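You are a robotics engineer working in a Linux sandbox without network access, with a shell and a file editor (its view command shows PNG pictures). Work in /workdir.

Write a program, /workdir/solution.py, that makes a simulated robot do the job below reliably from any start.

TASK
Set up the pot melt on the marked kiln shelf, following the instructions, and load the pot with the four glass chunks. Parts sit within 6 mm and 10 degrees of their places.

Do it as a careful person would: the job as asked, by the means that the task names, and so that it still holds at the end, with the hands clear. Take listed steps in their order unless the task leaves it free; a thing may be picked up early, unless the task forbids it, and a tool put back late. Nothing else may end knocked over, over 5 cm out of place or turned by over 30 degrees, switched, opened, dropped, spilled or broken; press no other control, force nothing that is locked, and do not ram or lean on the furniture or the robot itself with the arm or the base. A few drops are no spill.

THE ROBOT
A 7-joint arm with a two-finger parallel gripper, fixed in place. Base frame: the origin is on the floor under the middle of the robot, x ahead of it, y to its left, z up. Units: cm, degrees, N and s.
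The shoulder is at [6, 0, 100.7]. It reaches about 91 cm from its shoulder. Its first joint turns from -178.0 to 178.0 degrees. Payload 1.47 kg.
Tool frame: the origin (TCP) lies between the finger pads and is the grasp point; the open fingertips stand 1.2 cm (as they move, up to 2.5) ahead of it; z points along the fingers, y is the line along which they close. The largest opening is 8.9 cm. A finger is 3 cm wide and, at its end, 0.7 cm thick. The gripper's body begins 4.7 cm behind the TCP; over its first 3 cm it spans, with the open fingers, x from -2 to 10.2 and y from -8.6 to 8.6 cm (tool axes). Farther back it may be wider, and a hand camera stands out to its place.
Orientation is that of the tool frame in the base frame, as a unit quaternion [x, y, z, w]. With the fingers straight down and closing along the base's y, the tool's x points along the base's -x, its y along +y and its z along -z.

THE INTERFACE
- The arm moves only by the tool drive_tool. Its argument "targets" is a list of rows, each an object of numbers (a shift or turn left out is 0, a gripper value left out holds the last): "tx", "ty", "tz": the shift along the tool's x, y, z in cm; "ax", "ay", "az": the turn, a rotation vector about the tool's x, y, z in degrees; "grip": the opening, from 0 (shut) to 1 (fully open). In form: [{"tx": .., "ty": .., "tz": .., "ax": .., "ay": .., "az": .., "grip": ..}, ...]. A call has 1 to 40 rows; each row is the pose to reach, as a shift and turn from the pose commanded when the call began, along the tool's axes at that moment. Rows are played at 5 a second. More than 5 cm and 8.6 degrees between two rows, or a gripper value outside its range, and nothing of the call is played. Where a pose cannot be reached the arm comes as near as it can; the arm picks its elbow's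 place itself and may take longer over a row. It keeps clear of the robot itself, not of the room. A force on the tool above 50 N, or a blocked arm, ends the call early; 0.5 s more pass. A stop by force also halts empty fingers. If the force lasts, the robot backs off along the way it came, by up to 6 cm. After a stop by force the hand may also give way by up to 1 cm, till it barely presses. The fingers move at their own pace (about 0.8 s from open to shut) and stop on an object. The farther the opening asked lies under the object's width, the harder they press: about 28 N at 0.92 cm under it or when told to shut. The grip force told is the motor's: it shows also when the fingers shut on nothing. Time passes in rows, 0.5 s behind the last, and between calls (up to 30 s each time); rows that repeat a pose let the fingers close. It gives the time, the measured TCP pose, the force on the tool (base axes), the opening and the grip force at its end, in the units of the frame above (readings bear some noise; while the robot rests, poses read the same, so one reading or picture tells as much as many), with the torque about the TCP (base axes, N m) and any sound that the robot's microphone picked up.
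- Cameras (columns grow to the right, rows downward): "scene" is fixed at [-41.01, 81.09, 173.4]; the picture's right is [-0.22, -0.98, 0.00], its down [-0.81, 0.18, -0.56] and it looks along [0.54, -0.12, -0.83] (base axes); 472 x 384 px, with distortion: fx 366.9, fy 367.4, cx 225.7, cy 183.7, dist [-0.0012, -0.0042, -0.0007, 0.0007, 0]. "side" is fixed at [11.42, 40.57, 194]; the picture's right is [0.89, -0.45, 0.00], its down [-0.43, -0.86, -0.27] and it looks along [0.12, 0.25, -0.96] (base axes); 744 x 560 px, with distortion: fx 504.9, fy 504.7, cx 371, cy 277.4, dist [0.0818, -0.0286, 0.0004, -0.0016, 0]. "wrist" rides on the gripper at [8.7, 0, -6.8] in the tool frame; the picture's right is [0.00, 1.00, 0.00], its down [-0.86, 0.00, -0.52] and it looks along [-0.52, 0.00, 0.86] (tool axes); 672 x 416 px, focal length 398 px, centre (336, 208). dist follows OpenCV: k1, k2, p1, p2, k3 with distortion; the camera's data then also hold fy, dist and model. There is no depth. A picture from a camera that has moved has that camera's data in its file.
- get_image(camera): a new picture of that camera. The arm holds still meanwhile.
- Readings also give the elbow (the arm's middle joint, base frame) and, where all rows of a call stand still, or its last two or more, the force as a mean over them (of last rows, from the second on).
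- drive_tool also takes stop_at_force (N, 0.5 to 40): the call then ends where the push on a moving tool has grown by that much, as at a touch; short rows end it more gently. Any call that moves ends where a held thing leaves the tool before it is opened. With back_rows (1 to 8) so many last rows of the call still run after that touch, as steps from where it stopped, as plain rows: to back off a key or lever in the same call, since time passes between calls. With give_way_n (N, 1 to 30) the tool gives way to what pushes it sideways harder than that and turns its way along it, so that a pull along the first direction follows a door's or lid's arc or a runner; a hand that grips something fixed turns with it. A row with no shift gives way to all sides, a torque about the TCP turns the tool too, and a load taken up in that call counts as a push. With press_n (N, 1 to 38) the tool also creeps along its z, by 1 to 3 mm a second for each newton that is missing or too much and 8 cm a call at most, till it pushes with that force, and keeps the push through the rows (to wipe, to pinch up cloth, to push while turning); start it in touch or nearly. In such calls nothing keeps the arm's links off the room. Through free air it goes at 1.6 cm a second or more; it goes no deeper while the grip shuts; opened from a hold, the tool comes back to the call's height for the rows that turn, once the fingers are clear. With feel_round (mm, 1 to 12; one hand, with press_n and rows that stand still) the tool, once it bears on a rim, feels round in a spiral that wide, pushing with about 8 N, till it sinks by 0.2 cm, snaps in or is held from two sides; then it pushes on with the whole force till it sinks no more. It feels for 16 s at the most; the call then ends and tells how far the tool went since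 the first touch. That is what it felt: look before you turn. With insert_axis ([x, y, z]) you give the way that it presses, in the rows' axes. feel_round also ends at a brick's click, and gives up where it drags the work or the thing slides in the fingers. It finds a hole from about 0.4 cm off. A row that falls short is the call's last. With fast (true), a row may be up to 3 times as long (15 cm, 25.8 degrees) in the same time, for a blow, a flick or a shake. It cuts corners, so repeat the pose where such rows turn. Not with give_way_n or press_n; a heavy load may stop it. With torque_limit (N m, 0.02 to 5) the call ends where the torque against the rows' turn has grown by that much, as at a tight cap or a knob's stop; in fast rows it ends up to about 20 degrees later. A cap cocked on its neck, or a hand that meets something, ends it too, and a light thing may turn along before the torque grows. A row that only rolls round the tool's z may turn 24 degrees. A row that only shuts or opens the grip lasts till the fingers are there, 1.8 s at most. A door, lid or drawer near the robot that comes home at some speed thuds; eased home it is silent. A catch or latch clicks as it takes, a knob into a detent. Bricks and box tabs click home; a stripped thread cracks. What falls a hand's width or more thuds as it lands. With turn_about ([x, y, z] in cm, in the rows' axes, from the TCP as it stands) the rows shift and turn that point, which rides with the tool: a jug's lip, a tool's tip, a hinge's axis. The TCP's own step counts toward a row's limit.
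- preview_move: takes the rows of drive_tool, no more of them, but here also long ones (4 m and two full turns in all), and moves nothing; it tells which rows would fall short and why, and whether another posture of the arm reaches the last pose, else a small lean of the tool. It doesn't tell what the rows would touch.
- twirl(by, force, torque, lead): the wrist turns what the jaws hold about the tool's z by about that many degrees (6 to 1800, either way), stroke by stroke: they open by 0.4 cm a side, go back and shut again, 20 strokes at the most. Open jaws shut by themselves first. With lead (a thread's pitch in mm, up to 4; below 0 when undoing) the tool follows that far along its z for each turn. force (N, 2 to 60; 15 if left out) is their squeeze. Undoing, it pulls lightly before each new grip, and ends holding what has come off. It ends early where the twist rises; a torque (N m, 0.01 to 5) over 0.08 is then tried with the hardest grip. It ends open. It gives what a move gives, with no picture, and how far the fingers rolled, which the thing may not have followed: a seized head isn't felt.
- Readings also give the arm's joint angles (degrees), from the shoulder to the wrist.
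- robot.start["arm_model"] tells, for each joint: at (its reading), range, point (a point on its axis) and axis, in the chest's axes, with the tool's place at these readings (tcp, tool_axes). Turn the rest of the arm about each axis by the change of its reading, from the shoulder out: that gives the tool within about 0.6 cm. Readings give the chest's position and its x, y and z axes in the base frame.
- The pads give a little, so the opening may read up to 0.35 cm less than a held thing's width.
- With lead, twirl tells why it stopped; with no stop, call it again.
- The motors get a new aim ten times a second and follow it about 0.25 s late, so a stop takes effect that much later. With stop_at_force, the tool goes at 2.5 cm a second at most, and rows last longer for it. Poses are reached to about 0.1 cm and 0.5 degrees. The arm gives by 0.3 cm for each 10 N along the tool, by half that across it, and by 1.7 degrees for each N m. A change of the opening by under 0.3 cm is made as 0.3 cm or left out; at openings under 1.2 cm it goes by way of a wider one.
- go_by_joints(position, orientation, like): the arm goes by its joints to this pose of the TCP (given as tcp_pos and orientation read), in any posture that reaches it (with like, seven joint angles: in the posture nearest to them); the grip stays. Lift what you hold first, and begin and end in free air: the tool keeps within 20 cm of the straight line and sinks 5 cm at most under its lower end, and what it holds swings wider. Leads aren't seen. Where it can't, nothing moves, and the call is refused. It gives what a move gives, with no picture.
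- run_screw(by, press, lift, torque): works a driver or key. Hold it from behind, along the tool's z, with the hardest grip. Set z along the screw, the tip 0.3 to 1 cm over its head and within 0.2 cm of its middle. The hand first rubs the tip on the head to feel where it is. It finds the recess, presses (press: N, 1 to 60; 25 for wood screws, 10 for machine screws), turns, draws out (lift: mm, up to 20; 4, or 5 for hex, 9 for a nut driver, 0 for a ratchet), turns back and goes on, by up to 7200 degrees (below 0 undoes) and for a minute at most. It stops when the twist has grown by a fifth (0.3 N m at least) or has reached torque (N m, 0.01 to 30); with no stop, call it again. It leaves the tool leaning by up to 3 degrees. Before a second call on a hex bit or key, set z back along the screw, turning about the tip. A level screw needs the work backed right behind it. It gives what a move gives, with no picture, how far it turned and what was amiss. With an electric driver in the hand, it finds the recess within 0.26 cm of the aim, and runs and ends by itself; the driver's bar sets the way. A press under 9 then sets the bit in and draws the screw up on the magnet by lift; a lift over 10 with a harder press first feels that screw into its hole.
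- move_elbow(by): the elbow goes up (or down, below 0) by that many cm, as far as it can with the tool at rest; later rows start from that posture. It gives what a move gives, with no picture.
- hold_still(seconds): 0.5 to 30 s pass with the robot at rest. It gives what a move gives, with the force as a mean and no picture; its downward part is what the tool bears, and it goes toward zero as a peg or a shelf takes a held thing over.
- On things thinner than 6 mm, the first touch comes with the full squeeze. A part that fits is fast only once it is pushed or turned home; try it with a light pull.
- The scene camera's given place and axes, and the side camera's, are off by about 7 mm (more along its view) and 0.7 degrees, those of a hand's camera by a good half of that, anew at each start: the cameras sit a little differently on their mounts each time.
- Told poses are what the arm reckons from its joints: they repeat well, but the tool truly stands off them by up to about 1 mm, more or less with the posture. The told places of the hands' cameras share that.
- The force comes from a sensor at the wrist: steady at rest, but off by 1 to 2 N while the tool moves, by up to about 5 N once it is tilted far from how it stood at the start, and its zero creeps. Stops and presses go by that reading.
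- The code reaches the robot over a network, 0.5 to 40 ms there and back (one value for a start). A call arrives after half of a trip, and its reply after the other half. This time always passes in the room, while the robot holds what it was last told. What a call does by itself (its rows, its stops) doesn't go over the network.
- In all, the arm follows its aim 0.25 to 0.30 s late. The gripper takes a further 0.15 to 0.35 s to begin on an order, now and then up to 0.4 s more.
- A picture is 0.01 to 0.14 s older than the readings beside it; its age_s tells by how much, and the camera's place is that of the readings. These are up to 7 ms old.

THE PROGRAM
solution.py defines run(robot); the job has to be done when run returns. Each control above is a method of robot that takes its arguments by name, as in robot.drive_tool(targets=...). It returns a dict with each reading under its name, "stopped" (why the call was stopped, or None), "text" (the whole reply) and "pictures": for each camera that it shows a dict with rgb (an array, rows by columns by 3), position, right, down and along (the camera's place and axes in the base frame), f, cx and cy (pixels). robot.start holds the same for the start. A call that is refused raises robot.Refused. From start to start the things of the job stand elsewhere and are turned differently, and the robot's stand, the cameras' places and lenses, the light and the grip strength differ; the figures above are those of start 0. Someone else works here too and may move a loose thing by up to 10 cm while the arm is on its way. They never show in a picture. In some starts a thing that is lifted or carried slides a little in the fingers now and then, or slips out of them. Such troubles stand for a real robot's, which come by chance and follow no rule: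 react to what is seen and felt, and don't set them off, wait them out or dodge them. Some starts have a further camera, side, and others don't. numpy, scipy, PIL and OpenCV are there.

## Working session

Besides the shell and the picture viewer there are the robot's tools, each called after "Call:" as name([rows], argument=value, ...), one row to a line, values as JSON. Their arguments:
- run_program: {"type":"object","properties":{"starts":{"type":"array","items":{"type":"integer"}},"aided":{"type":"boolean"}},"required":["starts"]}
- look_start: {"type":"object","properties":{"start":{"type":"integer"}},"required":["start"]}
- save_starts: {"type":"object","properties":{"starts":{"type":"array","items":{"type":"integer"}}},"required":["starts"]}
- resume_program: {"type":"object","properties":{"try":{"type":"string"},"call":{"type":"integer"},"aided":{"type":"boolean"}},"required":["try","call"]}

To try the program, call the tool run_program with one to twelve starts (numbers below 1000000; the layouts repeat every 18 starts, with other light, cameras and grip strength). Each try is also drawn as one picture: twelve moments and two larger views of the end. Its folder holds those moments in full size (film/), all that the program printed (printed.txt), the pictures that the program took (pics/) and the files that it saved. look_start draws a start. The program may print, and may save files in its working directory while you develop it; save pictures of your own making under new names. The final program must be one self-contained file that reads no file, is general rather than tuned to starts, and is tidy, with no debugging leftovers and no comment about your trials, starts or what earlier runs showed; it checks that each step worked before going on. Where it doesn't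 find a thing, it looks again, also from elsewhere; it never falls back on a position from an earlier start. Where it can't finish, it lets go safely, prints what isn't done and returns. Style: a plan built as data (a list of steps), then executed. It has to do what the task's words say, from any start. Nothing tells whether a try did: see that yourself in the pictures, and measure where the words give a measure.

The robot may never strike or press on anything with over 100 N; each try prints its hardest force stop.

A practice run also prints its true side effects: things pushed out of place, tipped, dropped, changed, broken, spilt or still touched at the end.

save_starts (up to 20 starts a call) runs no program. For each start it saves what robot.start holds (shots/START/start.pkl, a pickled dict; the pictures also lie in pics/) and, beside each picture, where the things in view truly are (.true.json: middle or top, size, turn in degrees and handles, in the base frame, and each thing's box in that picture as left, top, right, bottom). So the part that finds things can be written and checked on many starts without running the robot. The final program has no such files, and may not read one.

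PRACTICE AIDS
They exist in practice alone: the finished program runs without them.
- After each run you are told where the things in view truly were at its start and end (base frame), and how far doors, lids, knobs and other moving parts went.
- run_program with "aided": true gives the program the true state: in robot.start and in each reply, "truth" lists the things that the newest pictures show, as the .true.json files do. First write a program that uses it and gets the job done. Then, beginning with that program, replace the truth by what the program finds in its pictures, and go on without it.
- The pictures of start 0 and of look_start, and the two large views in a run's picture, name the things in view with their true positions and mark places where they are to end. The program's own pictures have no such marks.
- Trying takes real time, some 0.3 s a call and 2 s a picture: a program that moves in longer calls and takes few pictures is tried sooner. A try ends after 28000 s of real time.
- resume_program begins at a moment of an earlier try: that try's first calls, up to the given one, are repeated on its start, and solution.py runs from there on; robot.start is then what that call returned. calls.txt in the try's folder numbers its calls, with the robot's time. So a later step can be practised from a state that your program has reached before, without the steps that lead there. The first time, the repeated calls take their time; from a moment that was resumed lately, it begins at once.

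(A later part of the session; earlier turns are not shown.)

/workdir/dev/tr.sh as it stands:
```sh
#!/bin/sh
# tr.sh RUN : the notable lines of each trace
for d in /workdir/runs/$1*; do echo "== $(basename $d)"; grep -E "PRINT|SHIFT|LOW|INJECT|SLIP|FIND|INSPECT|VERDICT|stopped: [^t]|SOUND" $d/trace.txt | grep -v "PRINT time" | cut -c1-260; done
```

View /workdir/start0/pics/000_side.png

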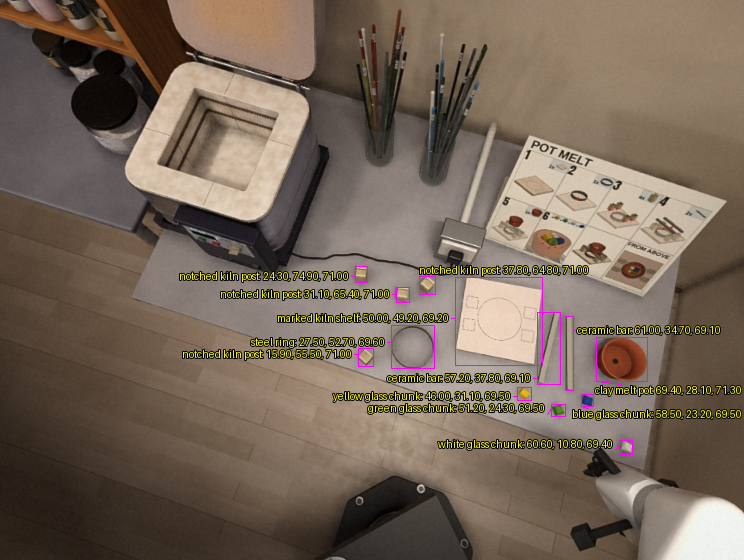

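Call:
run_program(starts=[0,1,2,3,4,5,6,16,17], aided=true)

```text
start 0: the program ran to its end; ended at 602 s after 353 calls; force stops 0; side effects: none; picture: runs/016_start0/film.png
truly, at the start (base frame, cm): marked kiln shelf middle [50.0, 49.2, 69.2], turned -38.0 degrees; steel ring middle [27.5, 52.7, 69.6], turned -41.0 degrees; notched kiln post middle [31.1, 65.4, 71.0], turned -35.0 degrees; notched kiln post middle [15.9, 55.5, 71.0], turned -67.0 degrees; notched kiln post middle [37.8, 64.8, 71.0], turned -69.0 degrees; notched kiln post middle [24.3, 74.9, 71.0], turned -34.0 degrees; ceramic bar middle [57.2, 37.8, 69.1], turned 45.0 degrees; ceramic bar middle [61.0, 34.7, 69.1], turned 58.0 degrees; clay melt pot middle [69.4, 28.1, 71.3], turned -47.0 degrees; blue glass chunk middle [58.5, 23.2, 69.5], turned -47.0 degrees; white glass chunk middle [60.6, 10.8, 69.4], turned -52.0 degrees; green glass chunk middle [51.2, 24.3, 69.5], turned -12.0 degrees; yellow glass chunk middle [46.0, 31.1, 69.5], turned 27.0 degrees
truly, at the end (base frame, cm): marked kiln shelf middle [50.0, 49.2, 69.2], turned -38.0 degrees; steel ring middle [50.0, 49.2, 71.0], turned -65.0 degrees; notched kiln post middle [57.4, 47.2, 72.4], turned 142.0 degrees; notched kiln post middle [46.1, 55.9, 72.4], turned -38.0 degrees; notched kiln post middle [42.5, 51.4, 72.4], turned -37.0 degrees; notched kiln post middle [53.8, 42.6, 72.4], turned -38.0 degrees; ceramic bar middle [48.2, 46.9, 74.7], turned -38.0 degrees; ceramic bar middle [51.8, 51.5, 74.7], turned -38.0 degrees; clay melt pot middle [50.0, 49.2, 77.5], turned -40.0 degrees; blue glass chunk middle [52.4, 49.6, 77.5], turned -160.0 degrees; white glass chunk middle [49.5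, 51.1, 76.8], turned -52.0 degrees; green glass chunk middle [51.5, 47.2, 76.9], turned 42.0 degrees; yellow glass chunk middle [48.5, 48.7, 76.9], turned 57.0 degrees; glass kiln plug middle [45.9, 66.8, 79.5], turned -45.0 degrees; leaflet middle [78.5, 60.6, 81.8], turned -49.0 degrees; glass rod middle [56.1, 89.7, 86.8], turned -45.0 degrees
truly, parts that move: program dial turns from 0 (shut) to 240 (open) degrees: 0 at the start, 0 to 0 on the way, 0 at the end; kiln power switch turns from 0 (shut) to 24 (open) degrees: 0 at the start, 0 to 0 on the way, 0 at the end
Putting the white chunk in the pot: the white chunk was not seen in its place.
The pot melt is set up and loaded.
time 601.3 calls 237 pics 103 cpu 67

start 1: the program ran to its end; ended at 889 s after 502 calls; force stops 0; side effects: none; picture: runs/016_start1/film.png
truly, at the start (base frame, cm): marked kiln shelf middle [55.7, 33.5, 69.2], turned -41.0 degrees; steel ring middle [32.2, 37.0, 69.6], turned 26.0 degrees; notched kiln post middle [32.1, 55.7, 71.0], turned -11.0 degrees; notched kiln post middle [38.6, 48.1, 71.0], turned -22.0 degrees; notched kiln post middle [27.8, 47.1, 71.0], turned -64.0 degrees; notched kiln post middle [23.1, 43.2, 71.0], turned -50.0 degrees; ceramic bar middle [47.7, 18.2, 69.1], turned -63.0 degrees; ceramic bar middle [67.6, 26.5, 69.1], turned 39.0 degrees; clay melt pot middle [78.0, 14.0, 71.3], turned -77.0 degrees; blue glass chunk middle [72.2, 4.9, 69.5], turned -31.0 degrees; white glass chunk middle [64.6, 0.3, 69.4], turned -12.0 degrees; green glass chunk middle [65.7, 15.9, 69.5], turned -15.0 degrees; yellow glass chunk middle [60.3, 11.7, 69.5], turned -133.0 degrees; program dial middle [7.0, 73.9, 87.8], turned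 to 0.0 degrees (shut 0.0, open 240.0)
truly, at the end (base frame, cm): marked kiln shelf middle [55.7, 33.5, 69.2], turned -41.0 degrees; steel ring middle [55.7, 33.4, 71.0], turned 15.0 degrees; notched kiln post middle [59.2, 26.6, 72.4], turned -41.0 degrees; notched kiln post middle [52.2, 40.3, 72.4], turned -41.0 degrees; notched kiln post middle [63.0, 30.9, 72.4], turned -41.0 degrees; notched kiln post middle [48.4, 36.0, 72.4], turned -42.0 degrees; ceramic bar middle [57.7, 35.6, 74.7], turned -41.0 degrees; ceramic bar middle [53.9, 31.2, 74.7], turned -42.0 degrees; clay melt pot middle [55.7, 33.4, 77.5], turned -105.0 degrees; blue glass chunk middle [58.3, 33.2, 77.3], turned 9.0 degrees; white glass chunk middle [56.5, 34.8, 76.8], turned 45.0 degrees; green glass chunk middle [56.2, 31.9, 76.9], turned 63.0 degrees; yellow glass chunk middle [53.9, 33.5, 76.9], turned -40.0 degrees; glass kiln plug middle [53.0, 52.7, 79.5], turned -45.0 degrees; leaflet middle [83.2, 49.8, 81.8], turned -43.0 degrees; glass rod middle [63.1, 75.6, 86.8], turned -45.0 degrees
truly, parts that move: program dial turns from 0 (shut) to 240 (open) degrees: 0 at the start, 0 to 0 on the way, 0 at the end; kiln power switch turns from 0 (shut) to 24 (open) degrees: 0 at the start, 0 to 0 on the way, 0 at the end
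Putting the white chunk in the pot: the white chunk was not where it had been.
Putting the white chunk in the pot: the white chunk was not where it had been.
Putting the white chunk in the pot: the white chunk was not where it had been.
Putting the white chunk in the pot: the white chunk was not where it had been.
Putting the white chunk in the pot: the white chunk was not where it had been.
Putting the white chunk in the pot: the white chunk was not where it had been.
Putting the white chunk in the pot: the white chunk was not where it had been.
The pot melt is set up and loaded.
time 888.1 calls 328 pics 154 cpu 132

start 2: the program ran to its end; ended at 552 s after 339 calls; force stops 0; side effects: none; picture: runs/016_start2/film.png
truly, at the start (base frame, cm): marked kiln shelf middle [46.6, 48.2, 69.2], turned -60.0 degrees; steel ring middle [9.2, 77.3, 69.6], turned 39.0 degrees; notched kiln post middle [34.7, 59.3, 71.0], turned -76.0 degrees; notched kiln post middle [17.7, 56.5, 71.0], turned -19.0 degrees; notched kiln post middle [27.4, 63.2, 71.0], turned -59.0 degrees; notched kiln post middle [26.1, 56.9, 71.0], turned -54.0 degrees; ceramic bar middle [61.8, 38.9, 69.1], turned 49.0 degrees; ceramic bar middle [63.1, 33.4, 69.1], turned 51.0 degrees; clay melt pot middle [70.1, 20.2, 71.3], turned 51.0 degrees; blue glass chunk middle [51.0, 23.8, 69.5], turned -69.0 degrees; white glass chunk middle [61.0, 15.8, 69.4], turned -64.0 degrees; green glass chunk middle [66.4, 29.3, 69.5], turned -25.0 degrees; yellow glass chunk middle [43.4, 29.6, 69.5], turned -16.0 degrees
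truly, at the end (base frame, cm): marked kiln shelf middle [46.6, 48.2, 69.2], turned -60.0 degrees; steel ring middle [46.6, 48.2, 71.0], turned 24.0 degrees; notched kiln post middle [47.6, 40.4, 72.4], turned -60.0 degrees; notched kiln post middle [45.6, 55.8, 72.4], turned -60.0 degrees; notched kiln post middle [40.5, 52.9, 72.4], turned -60.0 degrees; notched kiln post middle [52.7, 43.3, 72.4], turned -61.0 degrees; ceramic bar middle [49.2, 49.6, 74.7], turned 120.0 degrees; ceramic bar middle [44.0, 46.7, 74.7], turned 119.0 degrees; clay melt pot middle [46.6, 48.1, 77.5], turned 65.0 degrees; blue glass chunk middle [48.8, 48.4, 76.9], turned -59.0 degrees; white glass chunk middle [46.8, 49.8, 76.8], turned -59.0 degrees; green glass chunk middle [46.9, 46.4, 76.9], turned 31.0 degrees; yellow glass chunk middle [45.0, 48.4, 76.9], turned 33.0 degrees; glass kiln plug middle [45.9, 66.8, 79.5], turned -45.0 degrees; leaflet middle [79.0, 58.1, 81.8], turned -54.0 degrees; glass rod middle [56.1, 89.7, 86.8], turned -45.0 degrees
truly, parts that move: program dial turns from 0 (shut) to 240 (open) degrees: 0 at the start, 0 to 0 on the way, 0 at the end; kiln stop button slides from 0 (shut) to 3 (open) mm: -0 at the start, -0 to -0 on the way, -0 at the end; kiln power switch turns from 0 (shut) to 24 (open) degrees: 0 at the start, 0 to 0 on the way, 0 at the end
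The pot melt is set up and loaded.
time 551.4 calls 232 pics 94 cpu 56

start 3: the program ran to its end; ended at 554 s after 335 calls; force stops 0; side effects: none; picture: runs/016_start3/film.png
truly, at the start (base frame, cm): marked kiln shelf middle [52.5, 50.1, 69.2], turned -42.0 degrees; steel ring middle [31.0, 55.3, 69.6], turned 15.0 degrees; notched kiln post middle [22.4, 61.9, 71.0], turned -20.0 degrees; notched kiln post middle [15.4, 70.3, 71.0], turned -64.0 degrees; notched kiln post middle [32.0, 72.3, 71.0], turned -57.0 degrees; notched kiln post middle [34.7, 67.4, 71.0], turned -33.0 degrees; ceramic bar middle [60.2, 38.4, 69.1], turned -138.0 degrees; ceramic bar middle [60.4, 32.4, 69.1], turned 52.0 degrees; clay melt pot middle [76.2, 32.2, 71.3], turned -45.0 degrees; blue glass chunk middle [62.5, 24.2, 69.5], turned -74.0 degrees; white glass chunk middle [67.1, 20.6, 69.4], turned -63.0 degrees; green glass chunk middle [65.8, 27.5, 69.5], turned -73.0 degrees; yellow glass chunk middle [72.6, 22.4, 69.5], turned 120.0 degrees
truly, at the end (base frame, cm): marked kiln shelf middle [52.5, 50.1, 69.2], turned -42.0 degrees; steel ring middle [52.5, 50.1, 71.0], turned -27.0 degrees; notched kiln post middle [49.1, 57.1, 72.4], turned -42.0 degrees; notched kiln post middle [59.7, 47.4, 72.4], turned -42.0 degrees; notched kiln post middle [45.2, 52.7, 72.4], turned 138.0 degrees; notched kiln post middle [55.9, 43.2, 72.4], turned -42.0 degrees; ceramic bar middle [50.6, 47.8, 74.7], turned 139.0 degrees; ceramic bar middle [54.5, 52.1, 74.7], turned -43.0 degrees; clay melt pot middle [52.5, 50.0, 77.5], turned -87.0 degrees; blue glass chunk middle [54.9, 50.5, 76.8], turned 63.0 degrees; white glass chunk middle [52.5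, 52.4, 77.2], turned -147.0 degrees; green glass chunk middle [52.6, 48.1, 76.9], turned -52.0 degrees; yellow glass chunk middle [51.0, 50.1, 76.9], turned 135.0 degrees; glass kiln plug middle [49.5, 70.3, 79.5], turned -45.0 degrees; leaflet middle [78.8, 59.0, 81.8], turned -44.0 degrees; glass rod middle [59.6, 93.2, 86.8], turned -45.0 degrees
truly, parts that move: kiln power switch turns from 0 (shut) to 24 (open) degrees: 0 at the start, 0 to 0 on the way, 0 at the end; program dial turns from 0 (shut) to 240 (open) degrees: 0 at the start, 0 to 0 on the way, 0 at the end; kiln stop button slides from 0 (shut) to 3 (open) mm: -0 at the start, -0 to -0 on the way, -0 at the end
The pot melt is set up and loaded.
time 553.3 calls 229 pics 93 cpu 63

start 4: the program ran to its end; ended at 562 s after 337 calls; force stops 0; side effects: none; picture: runs/016_start4/film.png
truly, at the start (base frame, cm): marked kiln shelf middle [38.4, 23.1, 69.2], turned -128.0 degrees; steel ring middle [26.1, 37.3, 69.6], turned 48.0 degrees; notched kiln post middle [12.4, 40.4, 71.0], turned -45.0 degrees; notched kiln post middle [8.0, 48.5, 71.0], turned -40.0 degrees; notched kiln post middle [21.3, 52.6, 71.0], turned -38.0 degrees; notched kiln post middle [29.8, 52.2, 71.0], turned -81.0 degrees; ceramic bar middle [55.1, 18.3, 69.1], turned 39.0 degrees; ceramic bar middle [59.6, 14.3, 69.1], turned 49.0 degrees; clay melt pot middle [68.6, 8.2, 71.3], turned -37.0 degrees; blue glass chunk middle [50.2, 0.1, 69.5], turned -41.0 degrees; white glass chunk middle [51.6, 5.3, 69.4], turned -28.0 degrees; green glass chunk middle [57.3, 5.8, 69.5], turned -41.0 degrees; yellow glass chunk middle [43.8, 7.8, 69.5], turned -34.0 degrees
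truly, at the end (base frame, cm): marked kiln shelf middle [38.5, 23.1, 69.2], turned -128.0 degrees; steel ring middle [38.4, 23.2, 71.0], turned 39.0 degrees; notched kiln post middle [45.2, 27.0, 72.4], turned -128.0 degrees; notched kiln post middle [36.3, 15.7, 72.4], turned -128.0 degrees; notched kiln post middle [40.7, 30.6, 72.4], turned -128.0 degrees; notched kiln post middle [31.7, 19.3, 72.4], turned -128.0 degrees; ceramic bar middle [40.8, 21.3, 74.7], turned 52.0 degrees; ceramic bar middle [36.2, 25.0, 74.7], turned 52.0 degrees; clay melt pot middle [38.5, 23.2, 77.5], turned -60.0 degrees; blue glass chunk middle [38.5, 21.9, 76.9], turned -37.0 degrees; white glass chunk middle [40.3, 23.3, 76.8], turned -128.0 degrees; green glass chunk middle [36.8, 23.4, 76.9], turned -130.0 degrees; yellow glass chunk middle [38.6, 24.9, 76.9], turned 52.0 degrees; glass kiln plug middle [42.4, 49.1, 79.5], turned -45.0 degrees; leaflet middle [73.5, 43.6, 81.8], turned -38.0 degrees
truly, parts that move: kiln power switch turns from 0 (shut) to 24 (open) degrees: 0 at the start, 0 to 0 on the way, 0 at the end; program dial turns from 0 (shut) to 240 (open) degrees: 0 at the start, 0 to 0 on the way, 0 at the end; kiln stop button slides from 0 (shut) to 3 (open) mm: -0 at the start, -0 to -0 on the way, -0 at the end
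The pot melt is set up and loaded.
time 561.2 calls 230 pics 94 cpu 60

start 5: the program crashed; ended at 480 s after 255 calls; force stops 0; side effects: melt post is still touched; picture: runs/016_start5/film.png
truly, at the start (base frame, cm): marked kiln shelf middle [50.3, 46.4, 69.2], turned -46.0 degrees; steel ring middle [29.1, 53.9, 69.6], turned 176.0 degrees; notched kiln post middle [15.8, 57.2, 71.0], turned -29.0 degrees; notched kiln post middle [12.9, 70.0, 71.0], turned -46.0 degrees; notched kiln post middle [25.6, 65.5, 71.0], turned -41.0 degrees; notched kiln post middle [23.6, 70.7, 71.0], turned -48.0 degrees; ceramic bar middle [57.6, 34.9, 69.1], turned 40.0 degrees; ceramic bar middle [61.9, 32.9, 69.1], turned 45.0 degrees; clay melt pot middle [70.2, 29.1, 71.3], turned -115.0 degrees; blue glass chunk middle [56.5, 18.2, 69.5], turned -92.0 degrees; white glass chunk middle [64.9, 16.8, 69.4], turned -39.0 degrees; green glass chunk middle [53.8, 22.6, 69.5], turned -51.0 degrees; yellow glass chunk middle [46.8, 28.1, 69.5], turned 15.0 degrees; glass kiln plug middle [45.9, 66.8, 79.5], turned -45.0 degrees
truly, at the end (base frame, cm): marked kiln shelf middle [50.3, 46.4, 69.2], turned -46.0 degrees; steel ring middle [50.3, 46.4, 71.0], turned 130.0 degrees; notched kiln post middle [47.5, 53.6, 72.4], turned -46.0 degrees; notched kiln post middle [12.9, 70.0, 71.0], turned -46.0 degrees; notched kiln post middle [57.5, 43.2, 72.4], turned 134.0 degrees; notched kiln post middle [25.1, 53.4, 70.4], turned -50.0 degrees; ceramic bar middle [57.6, 34.9, 69.1], turned 40.0 degrees; ceramic bar middle [61.9, 32.9, 69.1], turned 45.0 degrees; clay melt pot middle [70.2, 29.1, 71.3], turned -115.0 degrees; blue glass chunk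 middle [56.5, 18.2, 69.5], turned -92.0 degrees; white glass chunk middle [64.9, 16.8, 69.4], turned -39.0 degrees; green glass chunk middle [53.8, 22.6, 69.5], turned -51.0 degrees; yellow glass chunk middle [46.8, 28.1, 69.5], turned 15.0 degrees; glass kiln plug middle [45.9, 66.8, 79.5], turned -45.0 degrees; glass kiln cord middle [29.9, 76.3, 69.7]; kiln power switch middle [1.7, 87.1, 75.3], turned to 0.0 degrees (shut 0.0, open 24.0)
truly, parts that move: program dial turns from 0 (shut) to 240 (open) degrees: 0 at the start, 0 to 0 on the way, 0 at the end; kiln power switch turns from 0 (shut) to 24 (open) degrees: 0 at the start, 0 to 0 on the way, 0 at the end
Putting a post on the near left square: a move was stopped: stopped in row 5: the held thing left the tool; the commanded pose is now the measured one.
Putting a post on the near left square: a move was stopped: stopped in row 5: the held thing left the tool; the commanded pose is now the measured one.
Putting a post on the near left square: there is no room to put the post down.
time 479.6 calls 168 pics 80 cpu 59
Traceback (most recent call last):
  File "solution.py", line 1736, in run
    try: _run0(robot); _verdict(robot)
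         ~~~~~^^^^^^^
  File "solution.py", line 1648, in run
    job.carry_out()
    ~~~~~~~~~~~~~^^
  File "solution.py", line 1621, in carry_out
    self.recover()
    ~~~~~~~~~~~~^^
  File "solution.py", line 1598, in recover
    handler.set_back()
    ~~~~~~~~~~~~~~~~^^
  File "solution.py", line 1379, in set_back
    self.release()
    ~~~~~~~~~~~~^^
  File "solution.py", line 1705, in _rel
    g = self.grasp; _p('  release', np.round((self.arm.pose @ g.held - g.target)[:3, 3], 2), 'a %.1f' % gap(self.arm.pose @ g.held, g.target)[1], 'z %.2f' % ((self.arm.pose @ g.held)[2, 3] - self.scene.level), 'q', np.round(self.arm.joints).astype(int)); _rel0(self)
                                              ~~~~~~~~~~~~~~~~~~~~~~~^~~~~~~~~~
TypeError: unsupported operand type(s) for -: 'float' and 'NoneType'

start 6: the program ran to its end; ended at 629 s after 359 calls; force stops 0; side effects: none; picture: runs/016_start6/film.png
truly, at the start (base frame, cm): marked kiln shelf middle [38.1, 37.4, 69.2], turned 141.0 degrees; steel ring middle [25.5, 50.7, 69.6], turned -51.0 degrees; notched kiln post middle [10.5, 49.9, 71.0], turned -75.0 degrees; notched kiln post middle [14.0, 67.3, 71.0], turned -72.0 degrees; notched kiln post middle [15.0, 54.7, 71.0], turned -15.0 degrees; notched kiln post middle [7.0, 55.4, 71.0], turned -68.0 degrees; ceramic bar middle [49.8, 30.9, 69.1], turned 46.0 degrees; ceramic bar middle [54.6, 29.1, 69.1], turned 37.0 degrees; clay melt pot middle [62.9, 22.4, 71.3], turned -127.0 degrees; blue glass chunk middle [57.2, 12.1, 69.5], turned -45.0 degrees; white glass chunk middle [46.7, 14.5, 69.4], turned -53.0 degrees; green glass chunk middle [52.9, 16.4, 69.5], turned -5.0 degrees; yellow glass chunk middle [41.0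, 19.7, 69.5], turned -41.0 degrees; glass kiln plug middle [38.8, 59.8, 79.5], turned -45.0 degrees; glass kiln cord middle [22.8, 69.2, 69.7]
truly, at the end (base frame, cm): marked kiln shelf middle [38.1, 37.4, 69.2], turned 141.0 degrees; steel ring middle [38.1, 37.4, 71.0], turned -104.0 degrees; notched kiln post middle [45.5, 35.1, 72.4], turned 141.0 degrees; notched kiln post middle [41.8, 30.7, 72.4], turned -39.0 degrees; notched kiln post middle [34.3, 44.3, 72.4], turned -39.0 degrees; notched kiln post middle [30.6, 39.7, 72.4], turned -39.0 degrees; ceramic bar middle [36.3, 35.2, 74.7], turned 141.0 degrees; ceramic bar middle [40.0, 39.7, 74.7], turned -39.0 degrees; clay melt pot middle [38.1, 37.5, 77.5], turned -137.0 degrees; blue glass chunk middle [40.2, 37.9, 76.9], turned -42.0 degrees; white glass chunk middle [37.9, 39.2, 76.8], turned -40.0 degrees; green glass chunk middle [38.5, 35.6, 76.9], turned -46.0 degrees; yellow glass chunk middle [36.4, 37.4, 76.9], turned 55.0 degrees; glass kiln plug middle [38.8, 59.8, 79.5], turned -45.0 degrees; leaflet middle [69.4, 46.2, 81.8], turned -44.0 degrees; glass rod middle [49.0, 82.6, 86.8], turned -45.0 degrees
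truly, parts that move: program dial turns from 0 (shut) to 240 (open) degrees: 0 at the start, 0 to 0 on the way, 0 at the end; kiln power switch turns from 0 (shut) to 24 (open) degrees: 0 at the start, 0 to 0 on the way, 0 at the end
Putting the green chunk in the pot: the green chunk was not seen in its place.
The pot melt is set up and loaded.
time 628.0 calls 240 pics 106 cpu 114

start 16: the program ran to its end; ended at 623 s after 348 calls; force stops 0; side effects: none; picture: runs/016_start16/film.png
truly, at the start (base frame, cm): marked kiln shelf middle [49.6, 41.2, 69.2], turned -39.0 degrees; steel ring middle [26.4, 42.8, 69.6], turned 132.0 degrees; notched kiln post middle [18.9, 53.1, 71.0], turned -66.0 degrees; notched kiln post middle [10.8, 59.6, 71.0], turned -20.0 degrees; notched kiln post middle [23.7, 58.9, 71.0], turned -42.0 degrees; notched kiln post middle [28.5, 55.8, 71.0], turned -39.0 degrees; ceramic bar middle [61.2, 32.4, 69.1], turned 57.0 degrees; ceramic bar middle [41.7, 23.6, 69.1], turned -57.0 degrees; clay melt pot middle [71.2, 21.4, 71.3], turned -61.0 degrees; blue glass chunk middle [63.5, 15.0, 69.5], turned -81.0 degrees; white glass chunk middle [67.3, 12.4, 69.4], turned -57.0 degrees; green glass chunk middle [51.8, 14.6, 69.5], turned -40.0 degrees; yellow glass chunk middle [51.5, 23.2, 69.5], turned -155.0 degrees
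truly, at the end (base frame, cm): marked kiln shelf middle [49.6, 41.2, 69.2], turned -39.0 degrees; steel ring middle [49.8, 41.3, 71.0], turned 108.0 degrees; notched kiln post middle [46.0, 48.0, 72.4], turned 141.0 degrees; notched kiln post middle [53.5, 34.5, 72.4], turned -39.0 degrees; notched kiln post middle [42.3, 43.6, 72.4], turned -39.0 degrees; notched kiln post middle [57.1, 38.9, 72.4], turned 141.0 degrees; ceramic bar middle [47.9, 39.1, 74.7], turned -40.0 degrees; ceramic bar middle [51.5, 43.6, 74.7], turned 141.0 degrees; clay melt pot middle [49.8, 41.4, 77.5], turned -83.0 degrees; blue glass chunk middle [52.3, 40.5, 77.0], turned 127.0 degrees; white glass chunk middle [50.8, 43.6, 76.8], turned -118.0 degrees; green glass chunk middle [50.1, 39.1, 76.9], turned -27.0 degrees; yellow glass chunk middle [48.2, 41.5, 76.9], turned -44.0 degrees; glass kiln plug middle [45.9, 59.8, 79.5], turned -45.0 degrees; leaflet middle [77.7, 48.0, 81.8], turned -49.0 degrees; glass rod middle [56.1, 82.6, 86.8], turned -45.0 degrees
truly, parts that move: program dial turns from 0 (shut) to 240 (open) degrees: 0 at the start, 0 to 0 on the way, 0 at the end; kiln power switch turns from 0 (shut) to 24 (open) degrees: 0 at the start, 0 to 0 on the way, 0 at the end; kiln stop button slides from 0 (shut) to 3 (open) mm: -0 at the start, -0 to -0 on the way, -0 at the end
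The pot melt is set up and loaded.
time 622.6 calls 236 pics 99 cpu 111

start 17: the program ran to its end; ended at 622 s after 371 calls; force stops 0; side effects: none; picture: runs/016_start17/film.png
truly, at the start (base frame, cm): marked kiln shelf middle [41.9, 24.5, 69.2], turned 44.0 degrees; steel ring middle [24.0, 36.3, 69.6], turned -38.0 degrees; notched kiln post middle [14.3, 41.0, 71.0], turned -32.0 degrees; notched kiln post middle [8.2, 43.5, 71.0], turned -78.0 degrees; notched kiln post middle [30.0, 50.5, 71.0], turned -52.0 degrees; notched kiln post middle [20.3, 51.4, 71.0], turned -61.0 degrees; ceramic bar middle [54.2, 15.7, 69.1], turned 48.0 degrees; ceramic bar middle [58.3, 15.2, 69.1], turned 45.0 degrees; clay melt pot middle [67.9, 12.0, 71.3], turned -121.0 degrees; blue glass chunk middle [55.4, 1.4, 69.5], turned -57.0 degrees; white glass chunk middle [61.8, -0.3, 69.4], turned -65.0 degrees; green glass chunk middle [58.0, 7.9, 69.5], turned -27.0 degrees; yellow glass chunk middle [45.8, 5.8, 69.5], turned 111.0 degrees; glass kiln plug middle [42.4, 49.1, 79.5], turned -45.0 degrees; glass kiln cord middle [26.3, 58.6, 69.7]
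truly, at the end (base frame, cm): marked kiln shelf middle [41.9, 24.5, 69.2], turned 44.0 degrees; steel ring middle [41.9, 24.4, 71.0], turned -53.0 degrees; notched kiln post middle [49.1, 27.4, 72.4], turned -136.0 degrees; notched kiln post middle [34.7, 21.5, 72.4], turned -136.0 degrees; notched kiln post middle [38.8, 17.4, 72.4], turned -136.0 degrees; notched kiln post middle [45.1, 31.5, 72.4], turned -136.0 degrees; ceramic bar middle [39.9, 26.6, 74.7], turned 44.0 degrees; ceramic bar middle [43.9, 22.3, 74.7], turned 44.0 degrees; clay melt pot middle [41.9, 24.4, 77.5], turned -151.0 degrees; blue glass chunk middle [42.7, 21.9, 76.9], turned 165.0 degrees; white glass chunk middle [44.0, 25.1, 76.8], turned -49.0 degrees; green glass chunk middle [40.3, 24.1, 76.9], turned -49.0 degrees; yellow glass chunk middle [42.0, 26.3, 76.9], turned 131.0 degrees; glass kiln plug middle [42.4, 49.1, 79.5], turned -45.0 degrees; leaflet middle [71.9, 39.3, 81.8], turned -51.0 degrees
truly, parts that move: program dial turns from 0 (shut) to 240 (open) degrees: 0 at the start, 0 to 0 on the way, 0 at the end; kiln power switch turns from 0 (shut) to 24 (open) degrees: 0 at the start, 0 to 0 on the way, 0 at the end
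Putting the green chunk in the pot: the green chunk was not where it had been.
Putting the green chunk in the pot: the green chunk was not seen in its place.
The pot melt is set up and loaded.
time 621.8 calls 248 pics 109 cpu 65
```

```bash
cd /workdir && ls runs | head -30; ls pics | head; ls runs/001* | head -30
```

```text
002_start10
003_start10
004_start2
005_start0
005_start1
005_start2
005_start3
005_start4
005_start5
006_start4
007_start1
008_start1
008_start2
008_start3
008_start4
009_start0
009_start1
009_start4
009_start5
009_start6
009_start7
010_start7
010_start8
011_start7
012_start7
013_start7
014_start7
014_start8
014_start9
015_start10ls: cannot access 'runs/001*': No such file or directory
```

```bash
cd /workdir && dev/tr.sh 016; cat dev/show.py dev/lib.py
```

```text
== 016_start0
[537]   FIND_AGAIN white chunk (49.83 50.95 75.96 y52.1 t0.0) -> (49.94 51.06 75.86 y-48.6 t20.9) white chunk sc 0.62 err [-0.06 -0.12 -0.03] a-2 tilt0 pic 90
[537] PRINT Putting the white chunk in the pot: the white chunk was not seen in its place.
[549] INSPECT pic 93 pot 0.82 ring 0.83 post 0.69 post 0.70 post 0.69 post 0.71 bar 0.74 bar 0.73 yell 0.68 gree 0.70
[601] INSPECT pic 102 pot 0.81 ring 0.83 post 0.70 post 0.71 post 0.69 post 0.68 bar 0.76 bar 0.74 yell 0.70 gree 0.66 blue 0.37 whit 0.53
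[601] PRINT The pot melt is set up and loaded.
[601] VERDICT ring 0.00 post 0.16 post 0.02 post 0.07 post 0.15 bar 0.02 bar 0.02 pot 0.00 bl(1.6 1.8 0.6 a-32 t61) wh(-1.6 1.2 -0.1 a14 t0) gr(2.4 -0.7 0.0 a-10 t0) ye(-0.9 -1.3 0.0 a-5 t0)
== 016_start1
[540]   FIND_AGAIN white chunk (64.47 0.28 68.51 y82.5 t0.0) -> (64.55 0.27 68.51 y77.1 t0.0) white chunk sc 0.61 err [-0.05 -0.03  0.09] a-1 tilt0 pic 90
[540] PRINT Putting the white chunk in the pot: the white chunk was not where it had been.
[588]   FIND_AGAIN white chunk (64.42 0.29 68.51 y82.2 t0.0) -> (64.43 0.35 68.72 y74.6 t16.2) white chunk sc 0.56 err [-0.02 -0.18  0.25] a-3 tilt0 pic 99
[588] PRINT Putting the white chunk in the pot: the white chunk was not where it had been.
[632]   FIND_AGAIN white chunk (64.40 0.30 68.72 y75.3 t16.2) -> (64.59 0.28 68.51 y75.7 t0.0) white chunk sc 0.61 err [-0.01 -0.02  0.09] a-2 tilt0 pic 106
[632] PRINT Putting the white chunk in the pot: the white chunk was not where it had been.
[679]   FIND_AGAIN white chunk (64.46 0.28 68.51 y83.3 t0.0) -> (64.34 0.34 68.62 y75.3 t15.2) white chunk sc 0.56 err [-0.05 -0.1   0.16] a-3 tilt0 pic 115
[679] PRINT Putting the white chunk in the pot: the white chunk was not where it had been.
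[723]   FIND_AGAIN white chunk (64.30 0.14 68.62 y76.5 t15.2) -> (64.56 0.23 68.51 y76.2 t0.0) white chunk sc 0.61 err [-0.04 -0.07  0.09] a-2 tilt0 pic 122
[723] PRINT Putting the white chunk in the pot: the white chunk was not where it had been.
[760]   FIND_AGAIN white chunk (64.55 0.31 68.51 y80.2 t0.0) -> (64.60 0.28 68.51 y79.8 t0.0) white chunk sc 0.62 err [ 0.   -0.02  0.09] a2 tilt0 pic 130
[760] PRINT Putting the white chunk in the pot: the white chunk was not where it had been.
[799]   FIND_AGAIN white chunk (64.50 0.30 68.51 y82.9 t0.0) -> (64.57 0.25 68.51 y76.4 t0.0) white chunk sc 0.61 err [-0.03 -0.05  0.09] a-2 tilt0 pic 138
[799] PRINT Putting the white chunk in the pot: the white chunk was not where it had been.
[828]   LOW shelf score 0.70
[828]   LOW shelf score 0.63
[888] INSPECT pic 153 pot 0.79 ring 0.64 post 0.70 post 0.65 post 0.74 post 0.65 bar 0.73 yell 0.71 gree 0.56 blue 0.35 bar 0.71 whit 0.58
[888] PRINT The pot melt is set up and loaded.
[888] VERDICT ring 0.10 post 0.03 post 0.12 post 0.07 post 0.05 bar 0.13 bar 0.15 pot 0.10 bl(2.2 1.5 0.4 a-40 t72) wh(-0.2 1.5 -0.1 a-4 t0) gr(1.4 -0.9 0.0 a-14 t0) ye(-1.4 -1.2 0.0 a1 t0)
== 016_start16
[623] INSPECT pic 98 pot 0.85 ring 0.84 post 0.67 post 0.70 post 0.71 post 0.69 bar 0.71 yell 0.68 gree 0.64 blue 0.41 whit 0.63 bar 0.72
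[623] PRINT The pot melt is set up and loaded.
[623] VERDICT ring 0.22 post 0.17 post 0.15 post 0.17 post 0.08 bar 0.20 bar 0.16 pot 0.28 bl(2.5 1.2 0.1 a14 t112) wh(-0.6 2.6 -0.1 a-11 t174) gr(1.7 -1.3 0.0 a12 t0) ye(-1.3 -0.6 0.0 a5 t0)
== 016_start17
[465]   FIND_AGAIN green chunk (58.00 8.01 68.42 y61.9 t0.0) -> (57.98 7.88 68.42 y61.8 t0.0) green chunk sc 0.78 err [-0.02 -0.02 -0.1 ] a-1 tilt0 pic 80
[465] PRINT Putting the green chunk in the pot: the green chunk was not where it had been.
[523]   FIND_AGAIN green chunk (40.10 24.39 75.82 y43.9 t0.0) -> (40.45 23.96 75.82 y40.3 t0.0) green chunk sc 0.69 err [ 0.05 -0.04 -0.11] a0 tilt0 pic 90
[523] PRINT Putting the green chunk in the pot: the green chunk was not seen in its place.
[535] INSPECT pic 93 pot 0.80 ring 0.72 post 0.65 post 0.62 post 0.63 post 0.61 bar 0.67 bar 0.64 yell 0.67
[622] INSPECT pic 108 pot 0.78 ring 0.72 post 0.64 post 0.63 post 0.65 post 0.61 bar 0.68 bar 0.61 yell 0.66 blue 0.37 whit 0.59 gree 0.65
[622] PRINT The pot melt is set up and loaded.
[622] VERDICT ring 0.10 post 0.02 post 0.08 post 0.07 post 0.09 bar 0.02 bar 0.11 pot 0.10 bl(-1.2 -2.4 0.0 a-31 t114) wh(1.9 -1.0 -0.1 a-3 t0) gr(-1.4 0.8 0.0 a-3 t0) ye(1.3 1.2 0.0 a-3 t0)
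== 016_start2
[551] INSPECT pic 93 pot 0.81 ring 0.64 post 0.68 post 0.69 post 0.65 post 0.65 bar 0.71 bar 0.67 yell 0.68 gree 0.68 blue 0.63 whit 0.59
[551] PRINT The pot melt is set up and loaded.
[551] VERDICT ring 0.00 post 0.14 post 0.12 post 0.09 post 0.12 bar 0.10 bar 0.10 pot 0.10 bl(0.9 2.0 0.0 a1 t0) wh(-1.3 1.0 -0.1 a1 t0) gr(1.7 -0.6 0.0 a-1 t0) ye(-1.0 -1.3 0.0 a-3 t0)
== 016_start3
[553] INSPECT pic 92 pot 0.79 ring 0.78 post 0.66 post 0.63 post 0.62 post 0.62 bar 0.71 bar 0.71 yell 0.72 gree 0.71 blue 0.41 whit 0.51
[553] PRINT The pot melt is set up and loaded.
[553] VERDICT ring 0.00 post 0.03 post 0.10 post 0.06 post 0.07 bar 0.15 bar 0.17 pot 0.10 bl(1.5 1.9 -0.1 a-15 t113) wh(-1.5 1.7 0.3 a-15 t39) gr(1.4 -1.4 0.0 a10 t0) ye(-1.1 -1.0 0.0 a3 t0)
== 016_start4
[456]   LOW shelf score 0.69
[456]   LOW shelf score 0.69
[500]   LOW shelf score 0.69
[500]   LOW shelf score 0.70
[561] INSPECT pic 93 pot 0.81 ring 0.77 post 0.66 post 0.64 post 0.65 post 0.61 bar 0.72 bar 0.67 yell 0.59 gree 0.61 blue 0.52 whit 0.58
[561] PRINT The pot melt is set up and loaded.
[561] VERDICT ring 0.14 post 0.02 post 0.08 post 0.07 post 0.12 bar 0.02 bar 0.12 pot 0.10 bl(0.9 0.7 0.0 a-1 t0) wh(-1.3 1.3 -0.1 a0 t0) gr(0.8 -1.5 0.0 a2 t0) ye(-1.5 -1.0 0.0 a0 t0)
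== 016_start5
[238]    SLIP at [24.2 70.1 82.4]
[238] PRINT Putting a post on the near left square: a move was stopped: stopped in row 5: the held thing left the tool; the commanded pose is now the measured one.
[260]   FIND_AGAIN post (23.72 70.61 68.44 y132.0 t0.0) -> (30.28 77.01 70.32 y-54.7 t97.3) post sc 0.78 err [ 0.11 -0.09 -0.09] a0 tilt82 pic 41
[318]   FIND_AGAIN post (27.91 50.84 68.61 y45.0 t0.2) -> (27.91 50.78 73.32 y134.9 t180.0) post sc 0.83 err [ 0.11 -0.12 -0.12] a90 tilt180 pic 52
[383]   FIND_AGAIN post (25.85 52.08 70.17 y-119.6 t90.2) -> (30.00 49.52 69.72 y-123.4 t90.0) post sc 0.73 err [ 0.06 -0.04 -0.08] a90 tilt90 pic 63
[404]    SLIP at [25.9 52.3 81.4]
[404] PRINT Putting a post on the near left square: a move was stopped: stopped in row 5: the held thing left the tool; the commanded pose is now the measured one.
[436]   FIND_AGAIN post (29.99 49.62 69.72 y-123.4 t90.0) -> (23.48 55.31 69.72 y136.7 t90.0) post sc 0.74 err [ 0.07 -0.05 -0.08] a6 tilt90 pic 74
[465] PRINT Putting a post on the near left square: there is no room to put the post down.
== 016_start6
[530]   FIND_AGAIN green chunk (39.04 36.07 75.87 y40.0 t0.0) -> (38.46 35.61 75.87 y43.8 t0.0) green chunk sc 0.71 err [-0.04  0.01 -0.06] a-0 tilt0 pic 87
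[530] PRINT Putting the green chunk in the pot: the green chunk was not seen in its place.
[542] INSPECT pic 90 pot 0.82 ring 0.68 post 0.72 post 0.71 post 0.69 post 0.73 bar 0.73 yell 0.72 bar 0.75
[628] INSPECT pic 105 pot 0.83 ring 0.65 post 0.72 post 0.69 post 0.68 post 0.70 bar 0.74 yell 0.69 blue 0.71 whit 0.67 bar 0.75 gree 0.75
[628] PRINT The pot melt is set up and loaded.
[628] VERDICT ring 0.00 post 0.03 post 0.11 post 0.12 post 0.08 bar 0.06 bar 0.09 pot 0.10 bl(-1.3 -1.7 0.0 a3 t0) wh(1.3 -1.3 -0.1 a1 t0) gr(-1.4 1.1 0.0 a7 t0) ye(1.3 1.1 0.0 a-4 t0)
from lib import *
# show.py run cols scale idx... ; overlay uses the belief at the NEXT picture when idx has a +
L=load(sys.argv[1]); tiles=[]
for a in sys.argv[4:]:
    i=int(a.rstrip('+n')); e=L[min(i+1,len(L)-1)] if a.endswith('+') else L[i]
    im=overlay(view_of(L,i),[] if a.endswith('n') else bodies_of(e),float(sys.argv[3])); cv2.putText(im,'%s t=%.0f'%(a,L[i]['t']),(5,18),0,.6,(255,255,0),2); tiles.append(im)
save(tiles,int(sys.argv[2]))
import sys, pickle, glob, time
src=''.join(open(f).read() for f in sorted(glob.glob('/workdir/src/*.py')))
exec(compile(src,'/tmp/all.py','exec')); open('/tmp/all.py','w').write(src)
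np.set_printoptions(suppress=True,linewidth=200,precision=3)
def kind_of(name):
    for k in KINDS:
        if k.split()[0] in name.split() and ('chunk' in k)==('chunk' in name): return KINDS[k]
def overlay(view,bodies,k=1.0,gamma=0.8,crop=None):
    s=view.signal; g=s[...,0]+(s[...,2]-s[...,1])/4.5
    rgb=np.dstack([g+s[...,1]/1.5,g,g-s[...,2]/1.5]).clip(0,255)
    im=cv2.resize((255*(rgb/255)**gamma).astype(np.uint8),None,fx=k,fy=k,interpolation=cv2.INTER_CUBIC)
    for i,(shape,frame) in enumerate(bodies):
        e=view.edges_of(shape,frame,bodies[:i]+bodies[i+1:]) 
        for u in view.project(apply(frame,e[:,:3])): cv2.circle(im,tuple(np.round(((u+.5)*k-.5)*8).astype(int)),7,(0,255,0),-1,cv2.LINE_AA,3)
    return im
def save(tiles,cols,f='/tmp/a.png'):
    tiles=list(tiles)
    while len(tiles)%cols: tiles.append(tiles[0]*0)
    cv2.imwrite(f,np.vstack([np.hstack(tiles[i:i+cols]) for i in range(0,len(tiles),cols)])[...,::-1])
def load(run):
    if not run.startswith('/'): run=sorted(glob.glob(f'/workdir/runs/*{run}'))[-1]
    return pickle.load(open(run+'/log.pkl','rb'))
def view_of(L,i,mount=None):
    e=L[i]; op=Optics(); op.mount=L[-1]['mount'] if mount is None else mount; op.bench_colour=L[-1]['colour']
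    return View(dict(e['pic'],rgb=cv2.imdecode(e['png'],-1)),e['opening'],op)
def bodies_of(e):
    K=dict(KINDS,socket=KILN_SOCKET)
    return ([(SHELF,e['shelf'])] if e['shelf'] is not None else [])+[(K[n].shape,p) for n,p,s in e['parts']]
```

```bash
cd /workdir && tail -45 runs/016_start5/trace.txt | cut -c1-220
```

```text
[201]   held pic 30 sc 0.68 [ 0.02 -0.    5.06] (57.50 43.08 73.83 y-46.3 t0.3) err [ 0.11 -0.01 -0.13] a-0 tilt1 open 2.6
[204]   held pic 31 sc 0.71 [ 0.02 -0.    5.06] (57.52 43.10 70.64 y-46.3 t0.3) err [ 0.03 -0.09 -0.12] a-0 tilt1 open 2.6
[210]    stopped: touch [-0.1, 0.2, 0.3]
[210]   release [ 0.05  0.05 -0.01] a 0.4 z 1.39 q [ 53  58 -22  68  22  58  76]
[216]   check pic 32 (7.28 2.97 1.40 y0.4 t0.0) err [ 0.11 -0.07 -0.12] a0 tilt0 sc 0.83
[224] post cost 1.8 open 4.6 tilt 24/24 roll -57/100 spare 4.5/7.8
[228]   aim pic 34 (23.77 70.65 68.44 y131.7 t0.0) err [ 0.17 -0.05 -0.12] a-0 tilt0 q [ 57  57  22  68   3  47 -67]
[232]   aim pic 35 (23.75 70.66 68.44 y132.0 t0.0) err [ 0.15 -0.04 -0.12] a0 tilt0 q [ 57  64  22  66   3  42 -68]
[236]   held pic 36 sc 0.81 [-1.36 -0.    4.75] (23.83 70.62 71.43 y131.7 t0.4) err [ 0.13 -0.06 -0.23] a1 tilt0 open 2.6
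[238]    SLIP at [24.2 70.1 82.4]
[238] PRINT Putting a post on the near left square: a move was stopped: stopped in row 5: the held thing left the tool; the commanded pose is now the measured one.
[260]   FIND_AGAIN post (23.72 70.61 68.44 y132.0 t0.0) -> (30.28 77.01 70.32 y-54.7 t97.3) post sc 0.78 err [ 0.11 -0.09 -0.09] a0 tilt82 pic 41
[266] post cost 3.9 open 4.6 tilt 54/43 roll 39/-67 spare 5.7/6.7
[268]   aim pic 43 (30.25 77.02 70.32 y-55.2 t97.3) err [ 0.06 -0.06 -0.09] a-0 tilt82 q [111  71 -48  78 -17  13  82]
[273]   aim pic 44 (30.23 77.03 70.32 y-55.0 t97.3) err [ 0.05 -0.06 -0.09] a0 tilt82 q [108  80 -48  70 -15  13  87]
[277]   held pic 45 sc 0.76 [1.8  0.   4.19] (30.30 76.98 73.32 y-55.3 t96.9) err [ 0.01  0.   -0.07] a-0 tilt82 open 2.6
[287]   held pic 46 sc 0.69 [ 1.83 -0.    4.19] (27.97 50.81 72.50 y45.1 t0.1) err [0.07 0.02 0.04] a0 tilt179 open 2.6
[290]   held pic 47 sc 0.74 [1.8 0.  4.2] (27.93 50.80 69.22 y45.1 t0.1) err [0.12 0.01 0.06] a0 tilt179 open 2.6
[292]    stopped: touch [0.0, 0.4, 0.2]
[292]   release [0.   0.03 0.17] a 0.2 z 0.17 q [ 89  58 -12  75 -25  76 -42]
[318]   FIND_AGAIN post (27.91 50.84 68.61 y45.0 t0.2) -> (27.91 50.78 73.32 y134.9 t180.0) post sc 0.83 err [ 0.11 -0.12 -0.12] a90 tilt180 pic 52
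[325] post cost 11.6 open 4.6 tilt 54/36 roll 22/-81 spare 29.7/12.1
[328]   aim pic 54 (27.86 50.80 73.32 y134.9 t180.0) err [ 0.06 -0.1  -0.12] a90 tilt180 q [  40   23   32  133 -134   38  145]
[332]   aim pic 55 (27.86 50.80 73.32 y135.2 t180.0) err [ 0.06 -0.1  -0.12] a-90 tilt180 q [  42   36   30  130 -141   48  149]
[336]   held pic 56 sc 0.64 [1.22 0.   0.67] (27.86 50.76 76.37 y135.2 t179.8) err [ 0.05 -0.03 -0.17] a-90 tilt180 open 2.6
[347]   held pic 57 sc 0.71 [1.24 0.   0.67] (25.75 52.02 73.72 y-120.0 t89.7) err [ 0.16 -0.   -0.07] a32 tilt90 open 2.6
[350]   held pic 58 sc 0.75 [1.23 0.   0.67] (25.88 52.04 70.54 y-119.6 t90.2) err [ 0.11 -0.06 -0.07] a-21 tilt90 open 2.6
[356]    stopped: touch [0.3, 0.4, -0.1]
[356]   release [0.05 0.06 0.44] a 0.6 z 1.72 q [ 57  54  31  90 -62  74 -34]
[383]   FIND_AGAIN post (25.85 52.08 70.17 y-119.6 t90.2) -> (30.00 49.52 69.72 y-123.4 t90.0) post sc 0.73 err [ 0.06 -0.04 -0.08] a90 tilt90 pic 63
[388] post cost 3.0 open 4.6 tilt 54/36 roll 103/-52 spare 7.1/5.2
[395]   aim pic 65 (29.98 49.55 69.72 y-123.6 t90.0) err [ 0.05 -0.   -0.08] a89 tilt90 q [ 85  54   2  78 -46  86 140]
[399]   aim pic 66 (29.98 49.59 69.72 y-123.4 t90.0) err [ 0.05  0.03 -0.08] a90 tilt90 q [ 86  62   1  74 -46  82 143]
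[403]   held pic 67 sc 0.67 [1.39 0.01 4.98] (30.04 49.58 72.70 y-123.4 t90.0) err [ 0.1   0.02 -0.2 ] a13 tilt90 open 2.6
[404]    SLIP at [25.9 52.3 81.4]
[404] PRINT Putting a post on the near left square: a move was stopped: stopped in row 5: the held thing left the tool; the commanded pose is now the measured one.
[436]   FIND_AGAIN post (29.99 49.62 69.72 y-123.4 t90.0) -> (23.48 55.31 69.72 y136.7 t90.0) post sc 0.74 err [ 0.07 -0.05 -0.08] a6 tilt90 pic 74
[441] post cost 2.5 open 4.6 tilt 54/36 roll -62/-52 spare 20.5/5.2
[446]   aim pic 76 (23.45 55.29 69.72 y147.3 t90.0) err [ 0.04 -0.06 -0.08] a16 tilt90 q [  70   36  -20  114   86   63 -142]
[451]   aim pic 77 (23.46 55.32 69.72 y125.4 t90.0) err [ 0.04 -0.04 -0.08] a-6 tilt90 q [  68   45  -18  110   90   63 -148]
[454]   held pic 78 sc 0.73 [ 1.97 -0.01  4.64] (23.45 55.24 73.28 y-49.2 t105.8) err [-0.01 -0.03 -0.18] a-58 tilt90 open 2.6
[465]   held pic 79 sc 0.58 [ 2.04 -0.01  4.69] (27.96 50.86 72.31 y120.1 t0.2) err [ 0.17 -0.03 -0.15] a0 tilt16 open 2.6
[465] PRINT Putting a post on the near left square: there is no room to put the post down.
[480]    stopped: touch [0.0, -0.1, 0.3]
[480] PRINT time 479.6 calls 168 pics 80 cpu 59
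```

```bash
cd /workdir && grep -n "white\|aim pic\|!!" runs/016_start1/trace.txt | sed -n '20,60p' | cut -c1-200; python3 dev/show.py 016_start1 2 1.3 85 86 85n 86n
```

```text
84:[482]   aim pic 79 (65.54 15.87 68.51 y75.6 t0.0) err [-0.16 -0.03 -0.01] a1 tilt0 q [19 50 -6 87  6 44 25]
89:[508] white chunk cost 9.2 open 4.2 tilt 0/10 roll 16/-15 spare 14.7/10.9
90:[516]   aim pic 84 (64.47 0.28 68.51 y82.5 t0.0) err [-0.13 -0.02  0.09] a4 tilt0 q [ 10  36 -10 103   9  42  10]
91:[540]   FIND_AGAIN white chunk (64.47 0.28 68.51 y82.5 t0.0) -> (64.55 0.27 68.51 y77.1 t0.0) white chunk sc 0.61 err [-0.05 -0.03  0.09] a-1 tilt0 pic 90
92:[540]   !! aim_at the white chunk was not where it had been
93:[540] PRINT Putting the white chunk in the pot: the white chunk was not where it had been.
94:[545] white chunk cost 9.1 open 4.2 tilt 0/10 roll 12/-15 spare 14.7/10.9
95:[553]   aim pic 92 (64.42 0.29 68.51 y82.2 t0.0) err [-0.18 -0.01  0.09] a4 tilt0 q [ 23  38 -26 102  23  45  -3]
96:[588]   FIND_AGAIN white chunk (64.42 0.29 68.51 y82.2 t0.0) -> (64.43 0.35 68.72 y74.6 t16.2) white chunk sc 0.56 err [-0.02 -0.18  0.25] a-3 tilt0 pic 99
97:[588]   !! aim_at the white chunk was not where it had been
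98:[588] PRINT Putting the white chunk in the pot: the white chunk was not where it had been.
99:[595] white chunk cost 10.2 open 4.2 tilt 14/10 roll -79/-15 spare 9.1/9.4
100:[608]   aim pic 101 (64.40 0.30 68.72 y75.3 t16.2) err [-0.05 -0.22  0.25] a-3 tilt0 q [ -9  44   6  85   6  63 -85]
101:[632]   FIND_AGAIN white chunk (64.40 0.30 68.72 y75.3 t16.2) -> (64.59 0.28 68.51 y75.7 t0.0) white chunk sc 0.61 err [-0.01 -0.02  0.09] a-2 tilt0 pic 106
102:[632]   !! aim_at the white chunk was not where it had been
103:[632] PRINT Putting the white chunk in the pot: the white chunk was not where it had been.
104:[637] white chunk cost 9.1 open 4.2 tilt 0/10 roll 12/-15 spare 14.7/10.9
105:[644]   aim pic 108 (64.46 0.28 68.51 y83.3 t0.0) err [-0.14 -0.02  0.09] a5 tilt0 q [ 16  36 -17 102  15  43   3]
106:[679]   FIND_AGAIN white chunk (64.46 0.28 68.51 y83.3 t0.0) -> (64.34 0.34 68.62 y75.3 t15.2) white chunk sc 0.56 err [-0.05 -0.1   0.16] a-3 tilt0 pic 115
107:[679]   !! aim_at the white chunk was not where it had been
108:[679] PRINT Putting the white chunk in the pot: the white chunk was not where it had been.
109:[686] white chunk cost 9.7 open 4.2 tilt 14/11 roll -73/-15 spare 7.7/8.4
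110:[699]   aim pic 117 (64.30 0.14 68.62 y76.5 t15.2) err [-0.08 -0.3   0.16] a-1 tilt0 q [ -7  46   6  80  -1  68 -74]
111:[723]   FIND_AGAIN white chunk (64.30 0.14 68.62 y76.5 t15.2) -> (64.56 0.23 68.51 y76.2 t0.0) white chunk sc 0.61 err [-0.04 -0.07  0.09] a-2 tilt0 pic 122
112:[723]   !! aim_at the white chunk was not where it had been
113:[723] PRINT Putting the white chunk in the pot: the white chunk was not where it had been.
114:[728] white chunk cost 9.1 open 4.2 tilt 0/10 roll 11/-15 spare 14.7/10.9
115:[736]   aim pic 124 (64.55 0.31 68.51 y80.2 t0.0) err [-0.05  0.01  0.09] a2 tilt0 q [ 16  37 -18 102  15  43   1]
116:[760]   FIND_AGAIN white chunk (64.55 0.31 68.51 y80.2 t0.0) -> (64.60 0.28 68.51 y79.8 t0.0) white chunk sc 0.62 err [ 0.   -0.02  0.09] a2 tilt0 pic 130
117:[760]   !! aim_at the white chunk was not where it had been
118:[760] PRINT Putting the white chunk in the pot: the white chunk was not where it had been.
119:[767] white chunk cost 9.1 open 4.2 tilt 0/10 roll 10/-15 spare 14.7/10.9
120:[775]   aim pic 132 (64.50 0.30 68.51 y82.9 t0.0) err [-0.1   0.    0.09] a5 tilt0 q [  3  35  -2 102   2  43   8]
121:[799]   FIND_AGAIN white chunk (64.50 0.30 68.51 y82.9 t0.0) -> (64.57 0.25 68.51 y76.4 t0.0) white chunk sc 0.61 err [-0.03 -0.05  0.09] a-2 tilt0 pic 138
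122:[799]   !! aim_at the white chunk was not where it had been
123:[799] PRINT Putting the white chunk in the pot: the white chunk was not where it had been.
124:[804] white chunk cost 9.1 open 4.2 tilt 0/10 roll 11/-15 spare 14.7/10.9
125:[812]   aim pic 140 (64.47 0.31 68.51 y82.4 t0.0) err [-0.13  0.01  0.09] a4 tilt0 q [ 15  36 -16 102  14  43   2]
126:[816]   aim pic 141 (64.50 0.30 68.51 y79.4 t0.0) err [-0.1   0.    0.09] a1 tilt0 q [ 13  43 -14 101  15  37  -2]
134:[852]   aim pic 146 (72.28 4.98 68.51 y59.4 t0.0) err [ 0.08  0.08 -0.01] a0 tilt0 q [  7  51  -5  75   5  54 -59]
135:[856]   aim pic 147 (72.39 5.00 68.51 y63.4 t0.0) err [ 0.19  0.1  -0.01] a4 tilt0 q [  7  57  -4  74   5  50 -58]
```

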